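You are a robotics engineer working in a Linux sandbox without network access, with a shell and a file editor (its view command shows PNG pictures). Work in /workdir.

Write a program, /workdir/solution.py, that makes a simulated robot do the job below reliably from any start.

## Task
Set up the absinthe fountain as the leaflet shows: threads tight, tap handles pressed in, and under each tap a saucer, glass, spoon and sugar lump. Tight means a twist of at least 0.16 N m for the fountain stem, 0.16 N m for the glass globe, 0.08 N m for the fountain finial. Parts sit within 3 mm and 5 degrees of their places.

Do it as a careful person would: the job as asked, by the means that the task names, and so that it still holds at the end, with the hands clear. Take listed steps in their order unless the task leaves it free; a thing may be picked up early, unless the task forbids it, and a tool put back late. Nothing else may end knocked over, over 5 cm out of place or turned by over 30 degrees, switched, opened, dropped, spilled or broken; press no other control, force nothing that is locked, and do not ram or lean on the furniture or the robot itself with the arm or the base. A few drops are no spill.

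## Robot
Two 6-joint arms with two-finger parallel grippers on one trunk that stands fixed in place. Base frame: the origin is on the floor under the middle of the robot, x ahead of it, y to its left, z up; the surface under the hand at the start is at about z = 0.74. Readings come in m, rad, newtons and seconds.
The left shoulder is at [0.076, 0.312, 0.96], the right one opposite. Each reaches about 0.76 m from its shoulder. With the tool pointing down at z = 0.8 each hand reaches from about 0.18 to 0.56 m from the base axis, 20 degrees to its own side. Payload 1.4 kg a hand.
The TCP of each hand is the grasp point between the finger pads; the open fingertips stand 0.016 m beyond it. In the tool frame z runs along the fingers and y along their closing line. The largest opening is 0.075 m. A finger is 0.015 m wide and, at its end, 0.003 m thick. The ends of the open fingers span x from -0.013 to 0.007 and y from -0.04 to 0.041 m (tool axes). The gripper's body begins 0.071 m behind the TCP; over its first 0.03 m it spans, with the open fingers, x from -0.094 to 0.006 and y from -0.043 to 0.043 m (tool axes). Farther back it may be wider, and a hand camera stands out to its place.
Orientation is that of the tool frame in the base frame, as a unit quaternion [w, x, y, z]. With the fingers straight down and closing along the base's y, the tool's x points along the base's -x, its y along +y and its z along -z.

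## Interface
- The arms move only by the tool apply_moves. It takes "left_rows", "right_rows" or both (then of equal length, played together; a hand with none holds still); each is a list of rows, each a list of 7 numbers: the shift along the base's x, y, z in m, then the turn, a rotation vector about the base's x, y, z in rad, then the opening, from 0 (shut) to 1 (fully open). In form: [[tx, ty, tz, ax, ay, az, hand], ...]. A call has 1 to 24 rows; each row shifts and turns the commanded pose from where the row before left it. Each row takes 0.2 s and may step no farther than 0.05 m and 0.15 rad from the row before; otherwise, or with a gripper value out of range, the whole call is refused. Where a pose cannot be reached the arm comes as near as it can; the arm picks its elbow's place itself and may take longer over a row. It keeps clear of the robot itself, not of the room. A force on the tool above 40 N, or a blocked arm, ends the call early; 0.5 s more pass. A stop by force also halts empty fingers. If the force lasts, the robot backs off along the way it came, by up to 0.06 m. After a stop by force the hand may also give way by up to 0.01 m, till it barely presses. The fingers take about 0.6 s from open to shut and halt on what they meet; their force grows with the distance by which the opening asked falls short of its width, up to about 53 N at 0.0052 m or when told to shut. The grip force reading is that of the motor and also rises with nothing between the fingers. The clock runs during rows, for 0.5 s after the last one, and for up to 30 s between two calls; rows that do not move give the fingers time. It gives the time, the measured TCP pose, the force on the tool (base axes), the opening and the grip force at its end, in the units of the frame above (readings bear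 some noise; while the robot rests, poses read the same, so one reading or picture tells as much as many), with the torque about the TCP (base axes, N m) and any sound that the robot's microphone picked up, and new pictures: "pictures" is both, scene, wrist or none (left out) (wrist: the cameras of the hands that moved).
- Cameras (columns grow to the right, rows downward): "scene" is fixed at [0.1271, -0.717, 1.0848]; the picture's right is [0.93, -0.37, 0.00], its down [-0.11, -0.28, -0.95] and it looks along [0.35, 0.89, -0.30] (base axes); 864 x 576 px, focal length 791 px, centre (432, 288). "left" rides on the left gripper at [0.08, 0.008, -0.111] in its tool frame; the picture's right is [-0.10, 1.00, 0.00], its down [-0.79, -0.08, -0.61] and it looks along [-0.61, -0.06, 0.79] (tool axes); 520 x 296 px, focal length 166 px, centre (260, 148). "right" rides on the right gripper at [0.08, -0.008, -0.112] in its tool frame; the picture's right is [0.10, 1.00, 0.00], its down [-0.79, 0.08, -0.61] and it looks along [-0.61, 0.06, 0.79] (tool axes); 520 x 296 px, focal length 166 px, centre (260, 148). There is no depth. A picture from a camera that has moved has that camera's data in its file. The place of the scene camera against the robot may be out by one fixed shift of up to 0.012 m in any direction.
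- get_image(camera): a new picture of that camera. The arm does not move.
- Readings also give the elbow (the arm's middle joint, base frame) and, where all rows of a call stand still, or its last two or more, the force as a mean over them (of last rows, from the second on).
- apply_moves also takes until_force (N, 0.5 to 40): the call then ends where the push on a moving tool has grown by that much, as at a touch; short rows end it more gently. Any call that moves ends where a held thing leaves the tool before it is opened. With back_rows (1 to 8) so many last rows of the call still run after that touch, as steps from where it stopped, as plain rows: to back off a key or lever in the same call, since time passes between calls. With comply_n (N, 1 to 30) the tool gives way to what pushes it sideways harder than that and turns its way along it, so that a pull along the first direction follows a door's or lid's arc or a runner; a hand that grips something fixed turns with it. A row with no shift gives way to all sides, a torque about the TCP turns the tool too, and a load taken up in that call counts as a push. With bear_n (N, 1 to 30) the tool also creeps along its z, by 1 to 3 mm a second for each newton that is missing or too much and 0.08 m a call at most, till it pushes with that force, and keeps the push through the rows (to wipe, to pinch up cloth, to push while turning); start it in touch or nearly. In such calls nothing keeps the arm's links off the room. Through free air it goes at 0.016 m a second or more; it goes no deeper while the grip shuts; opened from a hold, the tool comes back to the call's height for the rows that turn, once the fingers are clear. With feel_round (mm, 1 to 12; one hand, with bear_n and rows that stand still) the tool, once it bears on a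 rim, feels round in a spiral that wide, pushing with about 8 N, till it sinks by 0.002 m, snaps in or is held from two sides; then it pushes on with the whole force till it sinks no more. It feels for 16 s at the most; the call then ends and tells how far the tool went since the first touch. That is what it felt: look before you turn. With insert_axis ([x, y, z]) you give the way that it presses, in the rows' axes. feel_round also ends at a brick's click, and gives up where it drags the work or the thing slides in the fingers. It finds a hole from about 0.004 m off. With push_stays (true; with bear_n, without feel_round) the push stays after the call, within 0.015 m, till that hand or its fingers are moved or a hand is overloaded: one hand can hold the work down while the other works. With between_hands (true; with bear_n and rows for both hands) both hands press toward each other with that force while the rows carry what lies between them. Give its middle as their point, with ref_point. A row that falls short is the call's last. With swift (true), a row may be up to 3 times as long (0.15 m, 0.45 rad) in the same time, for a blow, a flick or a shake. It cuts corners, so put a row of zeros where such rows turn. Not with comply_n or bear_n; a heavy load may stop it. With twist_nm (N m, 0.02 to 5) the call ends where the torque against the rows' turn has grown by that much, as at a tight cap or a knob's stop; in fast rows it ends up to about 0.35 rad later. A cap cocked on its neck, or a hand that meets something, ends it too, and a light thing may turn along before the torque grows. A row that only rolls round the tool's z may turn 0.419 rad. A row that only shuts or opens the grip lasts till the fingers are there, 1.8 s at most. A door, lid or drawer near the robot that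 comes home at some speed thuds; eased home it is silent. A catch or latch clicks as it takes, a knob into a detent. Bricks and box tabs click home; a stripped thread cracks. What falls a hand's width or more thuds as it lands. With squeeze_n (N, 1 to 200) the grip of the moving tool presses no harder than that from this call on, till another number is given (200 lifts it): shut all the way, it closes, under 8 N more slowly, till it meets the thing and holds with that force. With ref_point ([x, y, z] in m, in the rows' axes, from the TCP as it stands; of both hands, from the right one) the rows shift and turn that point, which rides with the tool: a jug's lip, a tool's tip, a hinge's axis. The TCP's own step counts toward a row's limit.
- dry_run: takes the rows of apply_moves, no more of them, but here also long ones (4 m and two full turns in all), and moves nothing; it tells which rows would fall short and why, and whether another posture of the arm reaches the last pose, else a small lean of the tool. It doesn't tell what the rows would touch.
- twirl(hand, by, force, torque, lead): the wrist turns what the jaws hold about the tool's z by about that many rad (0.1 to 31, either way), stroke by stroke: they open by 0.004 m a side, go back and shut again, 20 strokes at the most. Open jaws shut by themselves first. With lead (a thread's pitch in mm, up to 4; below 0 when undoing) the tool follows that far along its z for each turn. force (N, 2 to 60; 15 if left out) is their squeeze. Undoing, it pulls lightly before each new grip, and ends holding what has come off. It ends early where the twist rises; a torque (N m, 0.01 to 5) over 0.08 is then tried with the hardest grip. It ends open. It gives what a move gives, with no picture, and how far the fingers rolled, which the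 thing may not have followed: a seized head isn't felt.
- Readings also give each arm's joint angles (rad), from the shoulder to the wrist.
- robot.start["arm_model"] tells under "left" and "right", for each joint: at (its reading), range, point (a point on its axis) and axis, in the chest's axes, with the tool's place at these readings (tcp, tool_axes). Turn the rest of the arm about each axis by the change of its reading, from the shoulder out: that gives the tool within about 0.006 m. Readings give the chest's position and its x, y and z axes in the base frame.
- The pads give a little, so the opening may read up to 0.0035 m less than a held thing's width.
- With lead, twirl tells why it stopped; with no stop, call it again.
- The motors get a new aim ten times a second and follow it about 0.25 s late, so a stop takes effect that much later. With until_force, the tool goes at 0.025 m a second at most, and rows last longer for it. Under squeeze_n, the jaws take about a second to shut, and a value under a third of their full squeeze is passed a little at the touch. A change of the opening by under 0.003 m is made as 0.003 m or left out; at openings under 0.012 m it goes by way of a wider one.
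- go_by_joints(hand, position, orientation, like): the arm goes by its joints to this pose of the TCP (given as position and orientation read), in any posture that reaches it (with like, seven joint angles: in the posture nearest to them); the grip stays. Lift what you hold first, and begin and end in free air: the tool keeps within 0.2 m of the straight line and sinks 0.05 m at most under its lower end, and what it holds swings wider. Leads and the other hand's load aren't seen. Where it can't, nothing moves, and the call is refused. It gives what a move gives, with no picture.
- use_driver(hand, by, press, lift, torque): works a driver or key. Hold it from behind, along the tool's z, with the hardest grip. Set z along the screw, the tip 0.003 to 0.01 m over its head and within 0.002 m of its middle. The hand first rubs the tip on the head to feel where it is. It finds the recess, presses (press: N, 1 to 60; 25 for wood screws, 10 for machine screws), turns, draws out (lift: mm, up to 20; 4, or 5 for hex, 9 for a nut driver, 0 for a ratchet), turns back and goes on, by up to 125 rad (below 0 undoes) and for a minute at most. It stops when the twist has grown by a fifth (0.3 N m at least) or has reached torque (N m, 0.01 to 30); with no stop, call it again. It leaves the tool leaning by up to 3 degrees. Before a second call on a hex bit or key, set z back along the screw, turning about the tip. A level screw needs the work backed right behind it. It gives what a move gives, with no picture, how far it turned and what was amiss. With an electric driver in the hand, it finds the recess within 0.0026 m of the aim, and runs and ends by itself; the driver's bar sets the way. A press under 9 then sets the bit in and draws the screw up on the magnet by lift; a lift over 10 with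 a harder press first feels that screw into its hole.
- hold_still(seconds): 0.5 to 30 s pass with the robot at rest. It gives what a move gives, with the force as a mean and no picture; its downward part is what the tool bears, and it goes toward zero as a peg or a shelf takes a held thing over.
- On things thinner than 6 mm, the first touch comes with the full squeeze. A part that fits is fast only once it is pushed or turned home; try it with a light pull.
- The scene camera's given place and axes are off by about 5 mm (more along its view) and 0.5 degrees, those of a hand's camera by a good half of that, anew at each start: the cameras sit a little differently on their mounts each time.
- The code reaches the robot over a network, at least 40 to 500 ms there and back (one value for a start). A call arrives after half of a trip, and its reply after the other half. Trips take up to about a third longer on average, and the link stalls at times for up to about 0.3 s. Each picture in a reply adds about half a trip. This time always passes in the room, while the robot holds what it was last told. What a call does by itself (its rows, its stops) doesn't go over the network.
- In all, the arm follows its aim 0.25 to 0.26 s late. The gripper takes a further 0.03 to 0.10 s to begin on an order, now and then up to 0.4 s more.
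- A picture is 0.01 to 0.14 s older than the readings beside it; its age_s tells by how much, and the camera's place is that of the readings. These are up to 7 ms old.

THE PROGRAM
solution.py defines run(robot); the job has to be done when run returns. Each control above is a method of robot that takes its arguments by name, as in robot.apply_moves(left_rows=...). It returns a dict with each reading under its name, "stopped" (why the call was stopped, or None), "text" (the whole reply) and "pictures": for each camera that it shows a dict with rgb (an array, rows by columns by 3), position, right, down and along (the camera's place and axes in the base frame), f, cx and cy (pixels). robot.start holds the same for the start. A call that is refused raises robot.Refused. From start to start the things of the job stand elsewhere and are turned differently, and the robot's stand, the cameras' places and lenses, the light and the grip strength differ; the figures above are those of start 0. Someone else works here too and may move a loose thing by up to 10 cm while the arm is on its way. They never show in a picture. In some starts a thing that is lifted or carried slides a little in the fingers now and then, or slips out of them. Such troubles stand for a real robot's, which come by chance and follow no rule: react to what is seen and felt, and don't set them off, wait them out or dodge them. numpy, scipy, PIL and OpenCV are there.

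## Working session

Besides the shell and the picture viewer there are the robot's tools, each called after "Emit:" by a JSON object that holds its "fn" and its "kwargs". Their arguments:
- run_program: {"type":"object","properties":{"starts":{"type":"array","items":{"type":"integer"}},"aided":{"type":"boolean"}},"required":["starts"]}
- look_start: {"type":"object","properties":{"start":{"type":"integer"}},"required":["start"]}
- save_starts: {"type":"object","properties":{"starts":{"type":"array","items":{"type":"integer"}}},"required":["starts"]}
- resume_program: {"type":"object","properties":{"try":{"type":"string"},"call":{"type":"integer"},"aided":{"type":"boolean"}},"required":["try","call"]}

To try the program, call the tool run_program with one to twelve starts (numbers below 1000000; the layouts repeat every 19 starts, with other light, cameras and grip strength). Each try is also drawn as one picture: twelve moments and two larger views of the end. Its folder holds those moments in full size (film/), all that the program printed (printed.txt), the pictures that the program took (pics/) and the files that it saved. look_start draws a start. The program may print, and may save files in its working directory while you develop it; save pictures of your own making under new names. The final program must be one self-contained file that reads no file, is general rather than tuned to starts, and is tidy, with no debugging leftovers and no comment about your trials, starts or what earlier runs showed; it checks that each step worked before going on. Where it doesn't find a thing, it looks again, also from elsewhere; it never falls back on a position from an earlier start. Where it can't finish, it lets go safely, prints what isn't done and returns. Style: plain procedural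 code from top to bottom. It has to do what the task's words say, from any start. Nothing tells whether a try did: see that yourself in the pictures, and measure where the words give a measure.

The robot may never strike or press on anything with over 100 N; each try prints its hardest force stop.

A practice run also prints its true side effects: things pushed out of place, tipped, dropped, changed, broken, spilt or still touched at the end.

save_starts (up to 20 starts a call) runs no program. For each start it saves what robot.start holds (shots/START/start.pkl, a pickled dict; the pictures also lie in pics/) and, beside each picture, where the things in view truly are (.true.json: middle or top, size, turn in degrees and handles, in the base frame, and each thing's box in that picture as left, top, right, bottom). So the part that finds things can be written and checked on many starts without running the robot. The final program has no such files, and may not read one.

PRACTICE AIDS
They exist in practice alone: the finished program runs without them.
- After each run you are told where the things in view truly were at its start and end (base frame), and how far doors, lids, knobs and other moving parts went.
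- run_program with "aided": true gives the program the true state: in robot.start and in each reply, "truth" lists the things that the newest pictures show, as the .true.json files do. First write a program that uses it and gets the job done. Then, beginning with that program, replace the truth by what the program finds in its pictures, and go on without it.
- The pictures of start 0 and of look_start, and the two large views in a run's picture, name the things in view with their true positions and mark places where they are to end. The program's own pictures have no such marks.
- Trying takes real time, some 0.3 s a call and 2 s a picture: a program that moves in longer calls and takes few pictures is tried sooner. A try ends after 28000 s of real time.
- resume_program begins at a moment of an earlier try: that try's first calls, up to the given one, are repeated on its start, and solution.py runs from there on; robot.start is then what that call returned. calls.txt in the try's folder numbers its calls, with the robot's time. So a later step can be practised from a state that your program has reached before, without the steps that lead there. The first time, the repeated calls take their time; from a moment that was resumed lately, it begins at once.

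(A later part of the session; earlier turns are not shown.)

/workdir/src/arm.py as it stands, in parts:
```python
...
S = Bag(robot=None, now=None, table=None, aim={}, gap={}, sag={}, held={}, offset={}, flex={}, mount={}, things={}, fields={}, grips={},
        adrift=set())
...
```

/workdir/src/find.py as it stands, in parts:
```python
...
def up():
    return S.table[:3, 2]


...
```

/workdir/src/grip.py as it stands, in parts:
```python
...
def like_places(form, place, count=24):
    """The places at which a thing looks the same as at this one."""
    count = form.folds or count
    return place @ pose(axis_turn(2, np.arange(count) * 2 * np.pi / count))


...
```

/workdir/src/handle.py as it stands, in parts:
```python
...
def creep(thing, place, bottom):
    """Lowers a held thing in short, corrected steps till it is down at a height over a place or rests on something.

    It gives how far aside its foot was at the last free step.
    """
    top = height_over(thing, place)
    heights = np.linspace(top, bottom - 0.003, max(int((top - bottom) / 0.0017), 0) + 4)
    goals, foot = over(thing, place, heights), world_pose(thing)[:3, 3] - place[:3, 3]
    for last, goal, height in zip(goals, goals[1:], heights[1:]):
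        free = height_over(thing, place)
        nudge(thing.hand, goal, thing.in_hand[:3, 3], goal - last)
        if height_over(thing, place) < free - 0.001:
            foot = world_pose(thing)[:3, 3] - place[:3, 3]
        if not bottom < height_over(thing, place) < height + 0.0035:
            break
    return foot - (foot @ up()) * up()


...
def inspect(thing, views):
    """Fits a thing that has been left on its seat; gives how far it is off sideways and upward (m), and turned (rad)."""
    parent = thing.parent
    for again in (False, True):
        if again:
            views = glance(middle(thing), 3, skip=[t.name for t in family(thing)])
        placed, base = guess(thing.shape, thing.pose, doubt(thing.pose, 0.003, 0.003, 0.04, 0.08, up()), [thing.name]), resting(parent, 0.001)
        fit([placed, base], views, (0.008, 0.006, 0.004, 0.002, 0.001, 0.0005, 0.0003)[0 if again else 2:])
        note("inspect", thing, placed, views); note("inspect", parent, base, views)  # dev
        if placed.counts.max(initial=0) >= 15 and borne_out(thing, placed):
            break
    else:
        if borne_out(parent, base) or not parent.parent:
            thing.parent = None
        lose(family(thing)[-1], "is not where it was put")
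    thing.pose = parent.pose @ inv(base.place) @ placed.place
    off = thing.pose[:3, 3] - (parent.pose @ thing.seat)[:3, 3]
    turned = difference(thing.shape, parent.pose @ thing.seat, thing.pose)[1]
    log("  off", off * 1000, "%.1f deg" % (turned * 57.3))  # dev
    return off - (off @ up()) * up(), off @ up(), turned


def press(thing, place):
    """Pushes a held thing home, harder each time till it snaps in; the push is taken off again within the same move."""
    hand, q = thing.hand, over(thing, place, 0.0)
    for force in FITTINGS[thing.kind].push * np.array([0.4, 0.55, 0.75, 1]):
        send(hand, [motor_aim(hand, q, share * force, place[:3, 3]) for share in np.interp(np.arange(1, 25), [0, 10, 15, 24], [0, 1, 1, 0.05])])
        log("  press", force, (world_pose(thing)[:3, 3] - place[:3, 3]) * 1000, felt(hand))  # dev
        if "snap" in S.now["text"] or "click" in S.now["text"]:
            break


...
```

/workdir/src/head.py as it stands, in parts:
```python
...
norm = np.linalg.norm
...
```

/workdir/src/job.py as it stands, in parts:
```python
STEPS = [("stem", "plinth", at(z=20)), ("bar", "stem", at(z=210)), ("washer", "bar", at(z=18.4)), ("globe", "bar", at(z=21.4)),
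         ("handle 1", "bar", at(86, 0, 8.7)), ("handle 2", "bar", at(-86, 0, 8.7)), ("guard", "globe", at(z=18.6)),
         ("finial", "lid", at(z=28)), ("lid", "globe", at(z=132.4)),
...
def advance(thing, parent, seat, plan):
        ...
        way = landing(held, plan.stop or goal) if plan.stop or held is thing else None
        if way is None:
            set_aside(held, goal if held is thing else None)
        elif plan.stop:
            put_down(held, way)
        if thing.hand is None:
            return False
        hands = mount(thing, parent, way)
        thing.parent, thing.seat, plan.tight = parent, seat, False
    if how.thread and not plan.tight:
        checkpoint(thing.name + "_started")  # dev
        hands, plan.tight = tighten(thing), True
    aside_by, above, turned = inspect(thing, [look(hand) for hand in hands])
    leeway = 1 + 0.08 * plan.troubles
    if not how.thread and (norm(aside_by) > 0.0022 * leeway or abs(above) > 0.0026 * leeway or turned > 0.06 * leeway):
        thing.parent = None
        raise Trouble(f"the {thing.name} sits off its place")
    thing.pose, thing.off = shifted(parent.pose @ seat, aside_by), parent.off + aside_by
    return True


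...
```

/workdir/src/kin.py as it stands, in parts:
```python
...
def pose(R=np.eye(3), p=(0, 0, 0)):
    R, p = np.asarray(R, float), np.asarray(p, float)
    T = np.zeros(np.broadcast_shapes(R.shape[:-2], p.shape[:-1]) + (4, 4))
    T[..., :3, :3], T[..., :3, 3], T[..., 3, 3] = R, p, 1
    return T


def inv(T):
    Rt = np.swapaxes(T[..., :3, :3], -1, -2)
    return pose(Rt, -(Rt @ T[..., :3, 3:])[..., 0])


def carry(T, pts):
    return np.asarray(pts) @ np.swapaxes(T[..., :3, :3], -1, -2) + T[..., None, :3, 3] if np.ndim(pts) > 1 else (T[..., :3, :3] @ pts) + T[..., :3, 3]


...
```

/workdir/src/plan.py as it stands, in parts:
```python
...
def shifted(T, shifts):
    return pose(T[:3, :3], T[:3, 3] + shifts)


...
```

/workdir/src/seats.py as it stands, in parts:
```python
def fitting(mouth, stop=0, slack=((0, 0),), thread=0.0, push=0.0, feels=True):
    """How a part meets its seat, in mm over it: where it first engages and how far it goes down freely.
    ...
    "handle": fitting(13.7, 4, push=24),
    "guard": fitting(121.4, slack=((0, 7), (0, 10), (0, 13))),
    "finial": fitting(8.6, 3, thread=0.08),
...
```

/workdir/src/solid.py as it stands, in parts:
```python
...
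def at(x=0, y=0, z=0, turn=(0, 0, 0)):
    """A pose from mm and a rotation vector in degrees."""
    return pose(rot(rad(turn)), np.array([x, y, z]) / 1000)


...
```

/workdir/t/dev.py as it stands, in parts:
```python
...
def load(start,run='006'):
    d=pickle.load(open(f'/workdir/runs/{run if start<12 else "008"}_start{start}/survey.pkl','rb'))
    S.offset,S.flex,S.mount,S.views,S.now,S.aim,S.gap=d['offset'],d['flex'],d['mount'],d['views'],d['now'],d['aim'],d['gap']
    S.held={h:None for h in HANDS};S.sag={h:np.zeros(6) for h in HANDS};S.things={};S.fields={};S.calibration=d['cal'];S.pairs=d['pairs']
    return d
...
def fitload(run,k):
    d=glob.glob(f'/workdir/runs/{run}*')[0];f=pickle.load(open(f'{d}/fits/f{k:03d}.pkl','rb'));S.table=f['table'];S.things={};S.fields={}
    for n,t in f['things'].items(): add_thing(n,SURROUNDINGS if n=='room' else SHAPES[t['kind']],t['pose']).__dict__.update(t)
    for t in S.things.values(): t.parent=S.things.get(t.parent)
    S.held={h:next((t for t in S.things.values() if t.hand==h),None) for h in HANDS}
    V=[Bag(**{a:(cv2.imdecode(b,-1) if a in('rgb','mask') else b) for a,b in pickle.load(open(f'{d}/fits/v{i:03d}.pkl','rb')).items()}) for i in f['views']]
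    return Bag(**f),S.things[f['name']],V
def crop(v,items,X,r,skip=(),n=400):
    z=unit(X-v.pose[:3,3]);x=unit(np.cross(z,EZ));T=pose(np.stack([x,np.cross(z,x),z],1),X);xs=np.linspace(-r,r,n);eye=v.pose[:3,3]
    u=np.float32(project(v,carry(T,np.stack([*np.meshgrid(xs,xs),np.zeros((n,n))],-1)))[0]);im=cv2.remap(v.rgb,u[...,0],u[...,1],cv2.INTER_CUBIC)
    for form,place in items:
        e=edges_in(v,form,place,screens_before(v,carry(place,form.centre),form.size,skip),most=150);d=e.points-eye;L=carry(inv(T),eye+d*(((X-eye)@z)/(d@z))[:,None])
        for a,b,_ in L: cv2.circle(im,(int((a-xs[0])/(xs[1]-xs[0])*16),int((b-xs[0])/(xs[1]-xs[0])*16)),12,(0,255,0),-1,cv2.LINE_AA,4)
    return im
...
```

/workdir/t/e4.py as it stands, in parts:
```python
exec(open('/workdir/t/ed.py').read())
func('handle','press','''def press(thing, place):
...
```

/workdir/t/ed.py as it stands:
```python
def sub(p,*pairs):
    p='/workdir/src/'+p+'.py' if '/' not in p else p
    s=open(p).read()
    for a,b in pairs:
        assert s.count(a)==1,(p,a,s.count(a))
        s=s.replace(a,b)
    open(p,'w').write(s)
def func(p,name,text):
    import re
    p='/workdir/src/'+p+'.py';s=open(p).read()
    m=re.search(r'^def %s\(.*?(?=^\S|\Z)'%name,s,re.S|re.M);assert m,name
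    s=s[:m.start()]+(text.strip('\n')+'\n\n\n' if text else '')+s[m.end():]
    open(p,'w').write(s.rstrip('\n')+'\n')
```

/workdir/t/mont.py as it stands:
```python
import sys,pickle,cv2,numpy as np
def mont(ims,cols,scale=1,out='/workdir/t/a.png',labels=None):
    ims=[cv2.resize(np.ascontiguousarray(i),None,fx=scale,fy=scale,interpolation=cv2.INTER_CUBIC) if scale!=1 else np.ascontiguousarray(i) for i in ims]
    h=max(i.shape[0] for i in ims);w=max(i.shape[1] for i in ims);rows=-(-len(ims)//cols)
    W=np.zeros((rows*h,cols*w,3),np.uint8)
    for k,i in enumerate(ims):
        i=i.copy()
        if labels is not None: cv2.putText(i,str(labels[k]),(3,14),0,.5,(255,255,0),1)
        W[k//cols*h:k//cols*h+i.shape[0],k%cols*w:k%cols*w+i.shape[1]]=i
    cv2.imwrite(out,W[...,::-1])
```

```bash
cd /workdir; cat src/plan.py; cat t/dev.py | head -80
```

```text
FINGER_LAYERS = [(14.5, -9, 3), (10.5, -12, 4), (6, -16, 5), (0.5, -21, 6.5), (-6, -27, 8.5), (-14, -35, 11),
                 (-24, -44, 14), (-36, -58, 18), (-50, -90, 24), (-62, -94, 24)]
FINGER_BALLS = np.array([(x, thick / 2, z, thick / 2) for z, back, thick in FINGER_LAYERS
                         for x in np.linspace(6 - thick / 2, back + thick / 2, 5 if z > -45 else 7)]) / 1000
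PALM_BALLS = np.array([(x, y, -82, 17) for x in (-9, -32, -56, -79) for y in (-32, -11, 11, 32)]
                      + [(-44, 0, z, 35) for z in (-110, -135, -160)] + [(-82, 0, -105, 19)]
                      + [(x, 0, -120, 10) for x in (-4, 10, 24, 38, 52, 66)]) / 1000
ARM_BALLS = [(1, [(0, 0, z, 0.045) for z in (0.08, 0.14, 0.2)] + [(0, 0, UPPER, 0.058)]),
             (2, [(x, 0, FORE_Z, 0.043) for x in (0.05, 0.1, 0.15, 0.2)] + [(FORE_X, 0, FORE_Z, 0.047)]),
             (3, [(0.035, 0, 0.02, 0.044), (WRIST, 0, 0.058, 0.047), (WRIST, 0, 0.005, 0.046)])]
ARM_COUNT = sum(len(balls) for _, balls in ARM_BALLS)
HAND_RADII = np.r_[FINGER_BALLS[:, 3], FINGER_BALLS[:, 3], PALM_BALLS[:, 3], 0.023]
RADII = np.r_[[ball[3] for _, balls in ARM_BALLS for ball in balls], HAND_RADII]
JOINT_REACH = np.array([0.55, 0.6, 0.45, 0.28, 0.2, 0.13])


def hand_balls(hand, opening):
    """The middles of balls that fill the gripper and its camera, in the tool frame."""
    finger = FINGER_BALLS[:, :3] + np.multiply.outer(opening, EY / 2)[..., None, :]
    body = np.r_[PALM_BALLS[:, :3], [(0.088, 0.008 * SIDE[hand], -0.121)]]
    return np.concatenate([finger, finger * (1, -1, 1), np.broadcast_to(body, finger.shape[:-2] + body.shape)], -2)


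def arm_balls(hand, q, opening):
    frames = links(hand, q)
    return np.concatenate([carry(frames[k], np.array(b)[:, :3]) for k, b in ARM_BALLS] + [carry(frames[5], hand_balls(hand, opening))], -2)


def other(hand):
    return HANDS[hand == "left"]


def world_pose(thing):
    return thing.pose if thing.hand is None else tool(thing.hand) @ thing.in_hand


def room_for(points, radii, skip=(), cap=0.03):
    """Least distance from each row of balls to the things in the room."""
    flat, sizes = points.reshape(-1, 3), np.broadcast_to(radii, points.shape[:-1]).ravel()
    least = np.full(len(flat), cap)
    low, high = flat.T - sizes - cap, flat.T + sizes + cap
    lowest, highest = low.min(1), high.max(1)
    for name, thing in S.things.items():
        if name in skip or thing.absent:
            continue
        corners = carry(thing.pose, thing.shape.corners)
        a, b = corners.min(0), corners.max(0)
        if (a < highest).all() and (b > lowest).all():
            near = np.nonzero((low[2] < b[2]) & (high[1] > a[1]) & (low[1] < b[1]) & (high[0] > a[0]) & (low[0] < b[0]) & (high[2] > a[2]))[0]
            local = (flat[near] - thing.pose[:3, 3]) @ thing.pose[:3, :3]
            least[near] = np.minimum(least[near], pieces_distance(thing.shape.pieces, local) - sizes[near])
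    return least.reshape(points.shape[:-1]).min(-1)


def room_between(points, radii, others):
    """Least distance from each row of balls to the balls of the other arm."""
    flat = points.reshape(-1, 3)
    least = np.full(len(flat), np.inf)
    near = np.nonzero(((flat > others.min(0) - 0.15) & (flat < others.max(0) + 0.15)).all(1))[0]
    for some in np.array_split(near, len(near) // 8000 + 1):
        square = (flat[some] ** 2).sum(1) + (others ** 2).sum(1)[:, None] - 2 * others @ flat[some].T
        least[some] = (np.sqrt(np.maximum(square, 0)) - RADII[:, None]).min(0)
    return (least.reshape(points.shape[:-1]) - radii).min(-1)


def clearance(hand, q, opening=None, skip=(), load=True, partner=True):
    """Room left round an arm and what it holds, for each row of true joint angles."""
    q, held = np.atleast_2d(q), S.held[hand]
    points = arm_balls(hand, q, max(S.gap[hand], gap(hand)) if opening is None else opening)
    skip = tuple(skip) + ((held.name,) if held else ())
    x, y, z = np.moveaxis(points[:, ARM_COUNT:], -1, 0)
    body = np.minimum(np.hypot(x - 0.06, y - 0.3 * SIDE[hand]) - 0.05, x - np.where(z < 0.87, 0.14, 0.09))
    result = np.minimum(room_for(points, RADII, skip), (body - HAND_RADII).min(1))
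    cargo = carry(fk(hand, q) @ held.in_hand, held.shape.skin) if held and load else None
    if cargo is not None:
        result = np.minimum(result, np.minimum(room_for(cargo, 0.0, skip), cargo[..., 0].min(1) - 0.14))
    if partner:
        others = arm_balls(other(hand), joints(other(hand)), gap(other(hand)))
        result = np.minimum(result, room_between(points, RADII, others))
        if cargo is not None:
            result = np.minimum(result, room_between(cargo[:, ::3], 0.002, others))
    return result


def within_limits(q):
    return np.minimum(q - Q_LOW, Q_HIGH - q).min(-1) - 0.03


def laden_room(hand, q, form, places):
    """The room that is left when a load makes the arm sag: an arm too far off its command counts as blocked."""
    told = told_joints(hand, q, weight_torque(hand, q, form, places))
    return np.minimum(within_limits(told), 12 * (MAX_LAG - norm(fk(hand, told)[..., :3, 3] - fk(hand, q)[..., :3, 3], axis=-1)))


def solve(hand, T):
    """True joint angles for true tool poses, with the room that the limits leave (below 0: out of reach)."""
    q, inside = ik(hand, T)
    stretch = np.where(inside < np.minimum(q - Q_LOW, Q_HIGH - q).min(-1), inside, 1.0)
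    room = np.minimum(within_limits(q - S.offset[hand]), np.minimum(stretch, q[..., 2] - 0.36))
    held = S.held[hand]
    return q, np.minimum(room, laden_room(hand, q, held.shape, T @ held.in_hand)) if held else room


def between(a, b, step=0.012):
    return np.linspace(a, b, int(np.abs(b - a) @ JOINT_REACH / step) + 2)


def route(hand, goal, margin, skip):
    """A path of joint angles from where the arm is to the goal that keeps clear of everything known, or None."""
    start = joints(hand)
    ends = fk(hand, np.array([start, goal]))[:, :3, 3]
    tight = np.minimum(clearance(hand, [start, goal], skip=skip) - 0.002, margin)

    def free(a, b):
        line = between(a, b)
        for q in (line[len(line) // 8::4], line):
            away = norm(fk(hand, q)[:, None, :3, 3] - ends, axis=-1) + 0.05 * np.abs(q[:, None] - [start, goal]).max(-1)
            if (clearance(hand, q, skip=skip) < np.minimum((tight + 0.15 * away).min(1), margin)).any():
                return False
        return True

    if free(start, goal):
        return np.array([goal])
    trees = [[(start, None)], [(goal, None)]]
    for turn in range(200):
        grown, facing = trees[turn % 2], trees[1 - turn % 2]
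        seed = grown[rng.integers(len(grown))][0] if turn % 4 < 2 or turn < 12 else (start + goal) / 2
        T = fk(hand, seed)
        scatter = rng.choice([0.3, 1.0, 2.0])
        shift = rng.normal(size=3) * 0.03 * scatter + rng.uniform(0, 0.1) * EZ - rng.uniform(0, 0.08) * T[:3, 2]
        q, inside = solve(hand, pose(rot(rng.normal(size=3) * 0.15 * scatter) @ T[:3, :3], T[:3, 3] + shift))
        if inside < 0 or clearance(hand, q, skip=skip)[0] < min(tight.min() + 0.003, margin):
            continue
        nearest = min(grown, key=lambda node: np.abs(node[0] - q) @ JOINT_REACH)
        if not free(nearest[0], q):
            continue
        grown.append((q, nearest))
        for link in sorted(facing, key=lambda node: np.abs(node[0] - q) @ JOINT_REACH)[:2]:
            if free(q, link[0]):
                halves = [[], []]
                for half, node in zip(halves, (grown[-1], link) if turn % 2 == 0 else (link, grown[-1])):
                    while node:
                        half.append(node[0])
                        node = node[1]
                path = halves[0][::-1] + halves[1]
                for i in range(len(path) - 2, 0, -1):
                    if free(path[i - 1], path[i + 1]):
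                        del path[i]
                return np.array(path[1:])
    return None


def plan_route(hand, goal, margin, skip=()):
    paths = (route(hand, goal, share * margin, skip) for share in (1, 0.65, 0.4))
    return next((path for path in paths if path is not None), None)


def go(hand, path, speed=1.0):
    find_aim(hand)
    S.sag[hand] = np.zeros(6)
    stopped = follow(hand, path, speed)
    if stopped and norm(tool(hand)[:3, 3] - fk(hand, path[-1])[:3, 3]) > 0.02:
        raise Trouble(f"the {hand} arm was held up: {stopped}")


def travel(hand, goal, speed=1.0, margin=0.02, skip=()):
    """Moves by a clear route to true joint angles."""
    find_aim(hand)
    path = plan_route(hand, goal, margin, skip)
    if path is None:
        raise Trouble(f"no clear way for the {hand} arm")
    go(hand, path, speed)


def shifted(T, shifts):
    return pose(T[:3, :3], T[:3, 3] + shifts)


def way_out(hand, T, opening, loaded=False, skip=()):
    """The best short straight way by which the tool, or what it holds, gets clear from a tight place.

    It gives the shifts along that way and a cost, or None.
    """
    back = -T[:3, 2]
    ways = [unit(back + k * up()) * length for k in (0, 0.5, 1.5, 50) for length in (0.03, 0.055)]
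    ways += [unit(back + k * T[:3, 0]) * 0.04 for k in (-0.7, 0.7)]
    if loaded:
        ways = ways[2:8] + [length * (axis_turn(2, a) @ unit((1, 0, rise))) for a in np.arange(12) * np.pi / 6
                            for rise, length in ((0.08, 0.06), (0.3, 0.1), (1, 0.06))]
    share = np.array([0.06, 0.15, 0.3, 0.45, 0.6, 0.8, 1])
    shifts = np.array(ways)[:, None] * share[:, None] + loaded * 0.002 * up()
    first = clearance(hand, solve(hand, T)[0], opening, skip, partner=False)[0]
    q, reach = solve(hand, shifted(T, shifts))
    for some in np.split(np.arange(len(ways)), [6] if loaded else []):
        some = some[reach[some].min(1) > 0]
        if len(some):
            room = clearance(hand, q[some].reshape(-1, 6), opening, skip, partner=False).reshape(len(some), -1)
            cost = 60 * (0.02 - np.minimum(room[:, -1], 0.02)) + 100 * (0.008 - np.minimum(room, 0.008)).mean(1) + 3 * norm(shifts[some, -1], axis=1)
            cost[(room.min(1) < min(first - 0.001, 0.002)) | (room[:, -1] < 0.006)] = np.inf
            if cost.min() < (1.0 if loaded and some[0] < 6 else np.inf):
                return Bag(shifts=shifts[some[cost.argmin()]], cost=cost.min())
    return None


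def add_thing(name, form, place):
    S.things[name] = Bag(name=name, kind=name.rstrip(" 12"), shape=form, pose=place, hand=None, in_hand=None, grip=None, since=0.0,
                         parent=None, seat=None, lost=False, absent=False, misses=0, off=np.zeros(3))
    return S.things[name]


def hand_mask(view):
    """Where the hand hides the room in its own camera's picture."""
    mask = np.zeros(view.rgb.shape[:2], np.uint8)
    pixels, depth = project(view, carry(view.tool, hand_balls(view.hand, view.gap)[:-7]))
    for (u, v), d, r in zip(pixels, depth, HAND_RADII):
        cv2.circle(mask, (int(u), int(v)), int((r + 0.002) / d * view.f * 1.1), 1, -1)
    return mask
import os
os.environ['OPENBLAS_NUM_THREADS']='1'
import sys,pickle,time,glob,json
sys.path.insert(0,'/workdir/t')
for _m in open('/workdir/src/ORDER').read().split():
    exec(compile(open(f'/workdir/src/{_m}.py').read(),f'/workdir/src/{_m}.py','exec'))
from mont import mont
np.set_printoptions(precision=3,suppress=True,linewidth=200)
def reset():
    for h in HANDS: S.offset[h]=np.zeros(6);S.flex[h]=USUAL_FLEX.copy();S.mount[h]=nominal_mount(h);S.held[h]=None
def truth(start):
    out={}
    for c in ['scene','left','right']:
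        for t in json.load(open(f'/workdir/shots/{start%19}/pics/000_{c}.true.json'))['things']:
            out[(t['name'],tuple(t['centre']))]=t
    return list(out.values())
def load(start,run='006'):
    d=pickle.load(open(f'/workdir/runs/{run if start<12 else "008"}_start{start}/survey.pkl','rb'))
    S.offset,S.flex,S.mount,S.views,S.now,S.aim,S.gap=d['offset'],d['flex'],d['mount'],d['views'],d['now'],d['aim'],d['gap']
    S.held={h:None for h in HANDS};S.sag={h:np.zeros(6) for h in HANDS};S.things={};S.fields={};S.calibration=d['cal'];S.pairs=d['pairs']
    return d
def cloud():
    P=S.pairs;V=S.views
    first=np.cumsum([0]+[len(v.spots) for v in V[:30]]);spots=np.concatenate([v.spots for v in V[:30]]);T=np.array([v.pose for v in V])
    a=np.einsum('nij,nj->ni',T[P[:,0],:3,:3],spots[first[P[:,0]]+P[:,1]]);b=np.einsum('nij,nj->ni',T[P[:,2],:3,:3],spots[first[P[:,2]]+P[:,3]])
    ca,cb=T[P[:,0],:3,3],T[P[:,2],:3,3];n=np.cross(a,b);nn=(n*n).sum(1)
    ta=(np.cross(cb-ca,b)*n).sum(1)/nn;tb=(np.cross(cb-ca,a)*n).sum(1)/nn
    ok=(nn>0.3**2)&(ta>0.05)&(tb>0.05)&(ta<.6)&(tb<.6)
    return ((ca+a*ta[:,None]+cb+b*tb[:,None])/2)[ok]
def rectify(v,T,xs,ys):
    G=np.stack([*np.meshgrid(xs,ys),np.zeros((len(ys),len(xs)))],-1)
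    u,d=project(v,G@T[:3,:3].T+T[:3,3]);u=np.float32(u);u[d<.02]=-99
    return cv2.remap(v.rgb,u[...,0],u[...,1],cv2.INTER_CUBIC),cv2.remap(1-hand_mask(v),u[...,0],u[...,1],cv2.INTER_NEAREST)>0,d
def ortho(views,T,xs,ys):
    A=[]
    for v in views:
        im,ok,d=rectify(v,T,xs,ys);A.append(np.where((ok&(d<.5))[...,None],np.float32(im),np.nan))
    import warnings;warnings.simplefilter('ignore')
    return np.uint8(np.nan_to_num(np.nanmedian(A,0)))
def grid(im,xs,ys,step,every=1):
    im=np.ascontiguousarray(im);ov=im.copy()
    for ax,vals in enumerate((xs,ys)):
        for k in range(int(np.ceil(min(vals)/step)),int(np.floor(max(vals)/step))+1):
            p=int(round((k*step-vals[0])/(vals[1]-vals[0])))
            cv2.line(ov,*([(p,0),(p,9999)] if ax==0 else [(0,p),(9999,p)]),(0,255,255) if k%every==0 else (0,140,140),1)
            if k%every==0: cv2.putText(im,'%g'%round(k*step*1000),(p+2,10) if ax==0 else (0,p-2),0,.38,(255,255,0),1);cv2.putText(ov,'%g'%round(k*step*1000),(p+2,10) if ax==0 else (0,p-2),0,.38,(255,255,0),1)
    return cv2.addWeighted(im,.7,ov,.3,0)
def close():
    load(0);return pickle.load(open('/workdir/runs/007_start0/close.pkl','rb'))
def facing(v,X,up=EZ):
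    z=unit(X-v.pose[:3,3]);x=unit(np.cross(z,up));return pose(np.stack([x,np.cross(z,x),z],1),X)
def upgrade(V):
    for v in V:
        if hasattr(v,'tools'): v.mask=hand_mask(v);continue
        P=v.pose.copy();T=v.tool.copy();q=v.q.copy()
        v.time=1.0;v.gaps={v.hand:v.gap,other(v.hand):.075};v.facing=rest_joints(other(v.hand))-S.offset[other(v.hand)];v.facing_torque=np.zeros(6)
        place_view(v);v.pose,v.tool,v.q=P,T,q;v.tools[v.hand]=T;prepare(v)
    return V
def overlay(v,items,X,r,size=380,aspect=.76,up=EZ,skip=()):
    T=facing(v,X,up);xs=np.linspace(-r,r,size);k=int(size*(1-aspect)/2);ys=xs[k:size-k];im=rectify(v,T,xs,ys)[0];eye=v.pose[:3,3]
    for form,place in items:
        e=edges_in(v,form,place,screens_before(v,carry(place,form.centre),form.size,skip),most=600);d=e.points-eye;P=eye+d*(((X-eye)@T[:3,2])/(d@T[:3,2]))[:,None];L=carry(inv(T),P)
        for (x,y,_),o in zip(L,e.outline): cv2.circle(im,(int((x-xs[0])/(xs[1]-xs[0])*16),int((y-ys[0])/(xs[1]-xs[0])*16)),12,(0,255,0) if o else (255,0,255),-1,cv2.LINE_AA,4)
    return im
def found(s):
    load(s);upgrade(S.views);S.table,P=pickle.load(open(f'/workdir/t/found{s}.pkl','rb'))
    for n,p in P.items(): add_thing(n,SHAPES[n.rstrip(' 12')],p)
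    add_thing('room',SURROUNDINGS,S.table)
def topview(scale=450,extra=()):
    im=np.full((int(.75*scale),int(1.45*scale),3),30,np.uint8);px=lambda P:np.int32(np.c_[(.98-P[:,1])*scale,(.88-P[:,0])*scale])
    cv2.fillConvexPoly(im,cv2.convexHull(px(carry(S.table,TABLE.corners))),(70,75,85))
    for h in HANDS:
        for r in (.5,.6,.7): cv2.circle(im,tuple(px(np.array([[.06,.3*SIDE[h]]]))[0]),int(r*scale),(0,110,0) if h=='left' else (110,0,0),1)
    col={GOLD:(230,180,0),STEEL:(170,190,200),GLASS:(90,200,230),WHITE:(235,235,235),WOOD:(150,100,60),RED:(255,0,0),BLUE:(0,0,255),BLACK:(0,0,0),GREY:(120,120,120)}
    A=[(carry(t.pose,t.shape.skin),t.shape.paints) for t in S.things.values() if t.kind in SHAPES]+[(P,np.full(len(P),RED)) for P in extra]
    P=np.concatenate([a for a,_ in A]);M=np.concatenate([m for _,m in A]);o=np.argsort(P[:,2])
    for (u,v),m in zip(px(P[o]),M[o]): cv2.circle(im,(int(u),int(v)),0,col[m],-1)
    return im
def state(run,cp):
    d=pickle.load(open(f'/workdir/runs/{run}/cp_{cp}.pkl','rb'));things=d.pop('things');held=d.pop('held');S.__dict__.update(d);S.things={}
```

```bash
cd /workdir; python3 - <<'E'
import json
out={}
for c in ['scene','left','right']:
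    for t in json.load(open(f'shots/3/pics/000_{c}.true.json'))['things']:
        out[(t['name'],tuple(t['centre']))]=t
for t in out.values(): print({k:v for k,v in t.items() if k!='box'})
E
grep -v "\] place \|\] hold " runs/031_start3/log.txt | cut -c1-200 | tail -40; sed -n 80,120p t/dev.py
```

```text
{'name': 'marble plinth', 'centre': [0.444, 0.275, 0.756], 'size': [0.35, 0.125, 0.033], 'yaw': -93.0, 'tilt': 0, 'foot_top_z': [0.74, 0.773]}
{'name': 'tap bar', 'centre': [0.307, 0.257, 0.777], 'size': [0.242, 0.036, 0.034], 'yaw': -102.0, 'tilt': 0, 'foot_top_z': [0.76, 0.794]}
{'name': 'rubber washer', 'centre': [0.306, 0.457, 0.757], 'size': [0.032, 0.032, 0.003], 'yaw': -79.0, 'tilt': 0, 'foot_top_z': [0.756, 0.759]}
{'name': 'ice guard', 'centre': [0.455, -0.071, 0.796], 'size': [0.05, 0.05, 0.113], 'yaw': 166.0, 'tilt': 0, 'foot_top_z': [0.74, 0.853]}
{'name': 'fountain lid', 'centre': [0.538, -0.276, 0.758], 'size': [0.073, 0.073, 0.037], 'yaw': -125.0, 'tilt': 0, 'foot_top_z': [0.74, 0.777]}
{'name': 'bistro saucer', 'centre': [0.341, 0.729, 0.75], 'size': [0.104, 0.101, 0.02], 'yaw': 118.0, 'tilt': 0, 'foot_top_z': [0.74, 0.76]}
{'name': 'absinthe glass', 'centre': [0.629, 0.566, 0.802], 'size': [0.07, 0.068, 0.125], 'yaw': 93.0, 'tilt': 0, 'foot_top_z': [0.74, 0.865]}
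{'name': 'absinthe spoon', 'centre': [0.494, 0.593, 0.753], 'size': [0.16, 0.042, 0.002], 'yaw': 169.0, 'tilt': 0, 'foot_top_z': [0.752, 0.754]}
{'name': 'sugar lump', 'centre': [0.374, -0.245, 0.752], 'size': [0.016, 0.016, 0.016], 'yaw': -130.0, 'tilt': 0, 'foot_top_z': [0.744, 0.76]}
{'name': 'bistro saucer', 'centre': [0.49, 0.728, 0.75], 'size': [0.104, 0.101, 0.02], 'yaw': -174.0, 'tilt': 0, 'foot_top_z': [0.74, 0.76]}
{'name': 'absinthe glass', 'centre': [0.608, 0.681, 0.802], 'size': [0.07, 0.068, 0.125], 'yaw': 0.0, 'tilt': 0, 'foot_top_z': [0.74, 0.865]}
{'name': 'absinthe spoon', 'centre': [0.479, 0.514, 0.753], 'size': [0.16, 0.042, 0.002], 'yaw': 169.0, 'tilt': 0, 'foot_top_z': [0.752, 0.754]}
{'name': 'sugar lump', 'centre': [0.359, -0.276, 0.752], 'size': [0.016, 0.016, 0.016], 'yaw': -100.0, 'tilt': 0, 'foot_top_z': [0.744, 0.76]}
{'name': 'fountain stem', 'centre': [0.685, 0.487, 0.86], 'size': [0.046, 0.046, 0.24], 'yaw': -84.0, 'tilt': 0, 'foot_top_z': [0.74, 0.98]}
{'name': 'glass globe', 'centre': [0.624, -0.062, 0.81], 'size': [0.112, 0.109, 0.14], 'yaw': -96.0, 'tilt': 0, 'foot_top_z': [0.74, 0.88]}
{'name': 'fountain finial', 'centre': [0.304, 0.069, 0.751], 'size': [0.022, 0.022, 0.033], 'yaw': 120.0, 'tilt': 90, 'foot_top_z': [0.74, 0.762]}
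 1380   [53] align globe d[-2.1 -0.6 -0.1] r[0. 0. 0.] sup [ 0 26] [  0 206]
 1387   [55] align guard d[-0.  0.1 -0.3] r[-0.1 0.3 0.1] sup [34 48] [140 135]
 1387   [57] align globe d[-1.4 -1.1 0. ] r[0. -0. 0.] sup [25 31] [ 39 188]
 1401   dab [0. 0. 0.] [-0.  -0.1 -0. ] h 102.7 mouth 108.4 F[ 0.6 -0.1  0.7] M[0.04, 0.03, -0.01] gap 13.0 grip 27
 1403   at 90.4 [ 0.9  0.  92.9] F[1.3 0.  0.6] M[0.0, 0.03, -0.01] gap 13.0 grip 27
 1405   at 65.4 [ 0.3 -0.1 66.3] F[1.7 0.7 1.2] M[-0.02, 0.03, -0.02] gap 13.0 grip 26
 1407   at 40.4 [ 1.9  0.9 42.5] F[ 0.6 -0.2  2.4] M[0.0, 0.09, -0.02] gap 13.0 grip 27
 1409   at 15.4 [ 1.7  0.7 18. ] F[1.3 0.4 1.1] M[0.0, -0.01, 0.0] gap 13.0 grip 26
 1410   at 0.0 [ 1.3 -0.3  3.6] F[1.2 0.2 0.1] M[-0.02, 0.02, -0.02] gap 13.0 grip 27
 1416   [59] inspect guard d[0.2 0.4 1.3] r[1.4 0.2 -0. ] sup [34 22] [ 87 181]
 1416   [61] inspect globe d[0.1 -0.2 -0.3] r[-0. 0. -0.] sup [20 32] [157 182]
 1416   off [ 0.3  0.5 14.6] 1.4 deg
 1416 TROUBLE the guard sits off its place
 1416 ===== guard left c3.0 at [  0.    0.  109.9] w13/21 p32/32 to [ 442.6  274.3 1021. ] final
 1428 TROUBLE the guard is not where it was
 1468   [64] found 0.14 guard d[0.3 -1.6 0.4] r[-0. -0.2 -0. ] sup [10 17 18 13] [147  56  19  79]
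 1468   [65] found 0.14 guard d[0.3 -1.6 0.4] r[-0. -0.2 -0. ] sup [10 17 18 13] [147  56  19  79]
 1518   [66] found 0.14 guard d[-0.2 -0.8 0.1] r[0.1 -0.1 -0. ] sup [ 8  8 22 11  8 24] [119  96  84  46 145  60]
 1690   [67] found 0.18 guard d[0.5 0.1 0.3] r[0.1 -0.1 -0. ] sup [17 22 18 15 11] [105  88 128 104  33]
 1690 Traceback (most recent call last):
  File "solution.py", line 2403, in run
    try: main(robot)
         ~~~~^^^^^^^
  File "solution.py", line 2419, in main
    install(n,p,seat);log(tr('bar','stem','handle',n.split()[0].replace('sugar','lump')))
    ~~~~~~~^^^^^^^^^^
  File "solution.py", line 2329, in install
    if advance(thing, parent, seat, plan):
       ~~~~~~~^^^^^^^^^^^^^^^^^^^^^^^^^^^
  File "solution.py", line 2298, in advance
    relocate(each)
    ~~~~~~~~^^^^^^
  File "solution.py", line 2412, in relocate
    _relocate(thing)
    ~~~~~~~~~^^^^^^^
  File "solution.py", line 1889, in relocate
    raise Impasse(f"the {thing.name} cannot be found")
<run_path>.Impasse: the guard cannot be found

 1690 end cpu 55
    d=pickle.load(open(f'/workdir/runs/{run}/cp_{cp}.pkl','rb'));things=d.pop('things');held=d.pop('held');S.__dict__.update(d);S.things={}
    for n,t in things.items(): add_thing(n,SURROUNDINGS if n=='room' else SHAPES[n.rstrip(' 12')],t['pose']).__dict__.update(t)
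    S.held={h:S.things.get(n) for h,n in held.items()}
    C=pickle.load(open(f'/workdir/runs/{run}/calls.pkl','rb'));S.now=[c[3] for c in C if c[0]<=S.count and c[1]!='get_image'][-1]
    S.views=pickle.load(open(f'/workdir/runs/{run}/views.pkl','rb'));return S.views
def dpose(A,B):
    return 'd%s r%s'%(((B[:3,3]-A[:3,3])*1000).round(1),np.degrees(rotvec(B[:3,:3]@A[:3,:3].T)).round(2))
def fitload(run,k):
    d=glob.glob(f'/workdir/runs/{run}*')[0];f=pickle.load(open(f'{d}/fits/f{k:03d}.pkl','rb'));S.table=f['table'];S.things={};S.fields={}
    for n,t in f['things'].items(): add_thing(n,SURROUNDINGS if n=='room' else SHAPES[t['kind']],t['pose']).__dict__.update(t)
    for t in S.things.values(): t.parent=S.things.get(t.parent)
    S.held={h:next((t for t in S.things.values() if t.hand==h),None) for h in HANDS}
    V=[Bag(**{a:(cv2.imdecode(b,-1) if a in('rgb','mask') else b) for a,b in pickle.load(open(f'{d}/fits/v{i:03d}.pkl','rb')).items()}) for i in f['views']]
    return Bag(**f),S.things[f['name']],V
def crop(v,items,X,r,skip=(),n=400):
    z=unit(X-v.pose[:3,3]);x=unit(np.cross(z,EZ));T=pose(np.stack([x,np.cross(z,x),z],1),X);xs=np.linspace(-r,r,n);eye=v.pose[:3,3]
    u=np.float32(project(v,carry(T,np.stack([*np.meshgrid(xs,xs),np.zeros((n,n))],-1)))[0]);im=cv2.remap(v.rgb,u[...,0],u[...,1],cv2.INTER_CUBIC)
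    for form,place in items:
        e=edges_in(v,form,place,screens_before(v,carry(place,form.centre),form.size,skip),most=150);d=e.points-eye;L=carry(inv(T),eye+d*(((X-eye)@z)/(d@z))[:,None])
        for a,b,_ in L: cv2.circle(im,(int((a-xs[0])/(xs[1]-xs[0])*16),int((b-xs[0])/(xs[1]-xs[0])*16)),12,(0,255,0),-1,cv2.LINE_AA,4)
    return im
def note(*a): pass
def log(*a): print(*a)
```

```bash
cd /workdir; python3 - <<'E'
exec(open('t/dev.py').read())
f,th,V=fitload('031_start3',59)
g=S.things['globe']
print(carry(inv(g.pose),f.place[:3,3])*1000)
ims=[]
for v in V:
    ims.append(crop(v,[],carry(g.pose,np.array([0,0,.075])),.085,n=480))
    ims.append(crop(v,[(th.shape,g.pose@at(z=21.3))],carry(g.pose,np.array([0,0,.075])),.085,('guard',),n=480))
cv2.imwrite('t/a.png',np.concatenate([np.concatenate(ims[:2],1),np.concatenate(ims[2:4],1)],0)[...,::-1])
E
```

```text
[-0.42   0.256 32.885]
```

View /workdir/t/a.png

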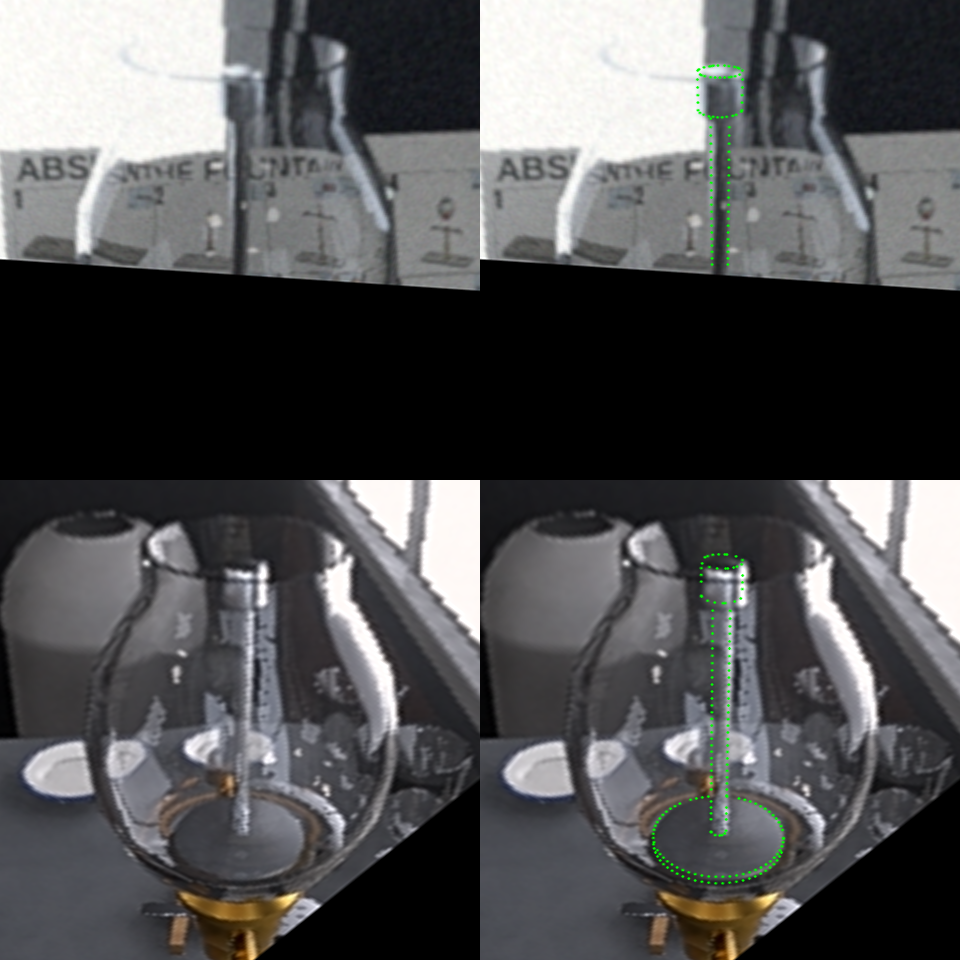

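```bash
cd /workdir; python3 - <<'E'
exec(open('/workdir/t/ed.py').read())
sub('job',('at(z=18.6)','at(z=20.5)'),
("""        thing.parent, thing.seat, plan.tight = parent, seat, False
""","""        thing.parent, thing.seat, plan.tight = parent, seat, False
        if not how.thread:
            rest = min(like_places(thing.shape, parent.pose @ seat), key=lambda place: norm(place - thing.pose))
            thing.pose = shifted(rest, level(thing.pose[:3, 3] - rest[:3, 3]))
"""))
sub('seats',('fitting(121.4, slack=((0, 7), (0, 10), (0, 13)))','fitting(119.5, slack=((0, 5), (0, 8), (0, 11)))'),('push=24','push=26'))
sub('handle',('np.array([0.4, 0.55, 0.75, 1])','np.array([0.6, 0.72, 0.85, 1])'),
('return foot - (foot @ up()) * up()','return level(foot)'),('return off - (off @ up()) * up(), off @ up(), turned','return level(off), off @ up(), turned'))
E
grep -n "def up" -A4 src/*.py; grep -n "level" src/*.py | grep -v "view.level" | head
```

```text
src/find.py:8:def up():
src/find.py-9-    return S.table[:3, 2]
src/find.py-10-
src/find.py-11-
src/find.py-12-def middle(thing):
src/find.py:20:def level_warp(view, image, xs, ys, height):
src/find.py:21:    """What a picture shows at the cells of a level grid over the table, and how far ahead these lie."""
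src/find.py:60:            seen, depth = level_warp(view, image, xs, ys, height)
src/find.py:98:        levels = np.unique(np.round(np.percentile(heights[own], (15, 40, 65, 90)) / 0.003)) * 0.003
src/find.py:99:        away = np.array([pieces_distance(pieces, carry(inv(rest), np.c_[flat, np.full(len(flat), z)])) for z in levels])
src/find.py:101:        masks = np.float32(inside / inside.sum() - 0.8 * around / around.sum()).reshape(len(levels), len(side), -1)
src/find.py:102:        for layer, mask in zip(paint_layers(views, paint, xs, ys, levels, skip), masks):
src/find.py:215:        seen, depth = level_warp(view, np.dstack([np.log(view.rgb * view.balance + 10), open_view(view)]), xs, ys, 0)
src/find.py:247:def level_table(views):
src/handle.py:98:    return level(foot)
```

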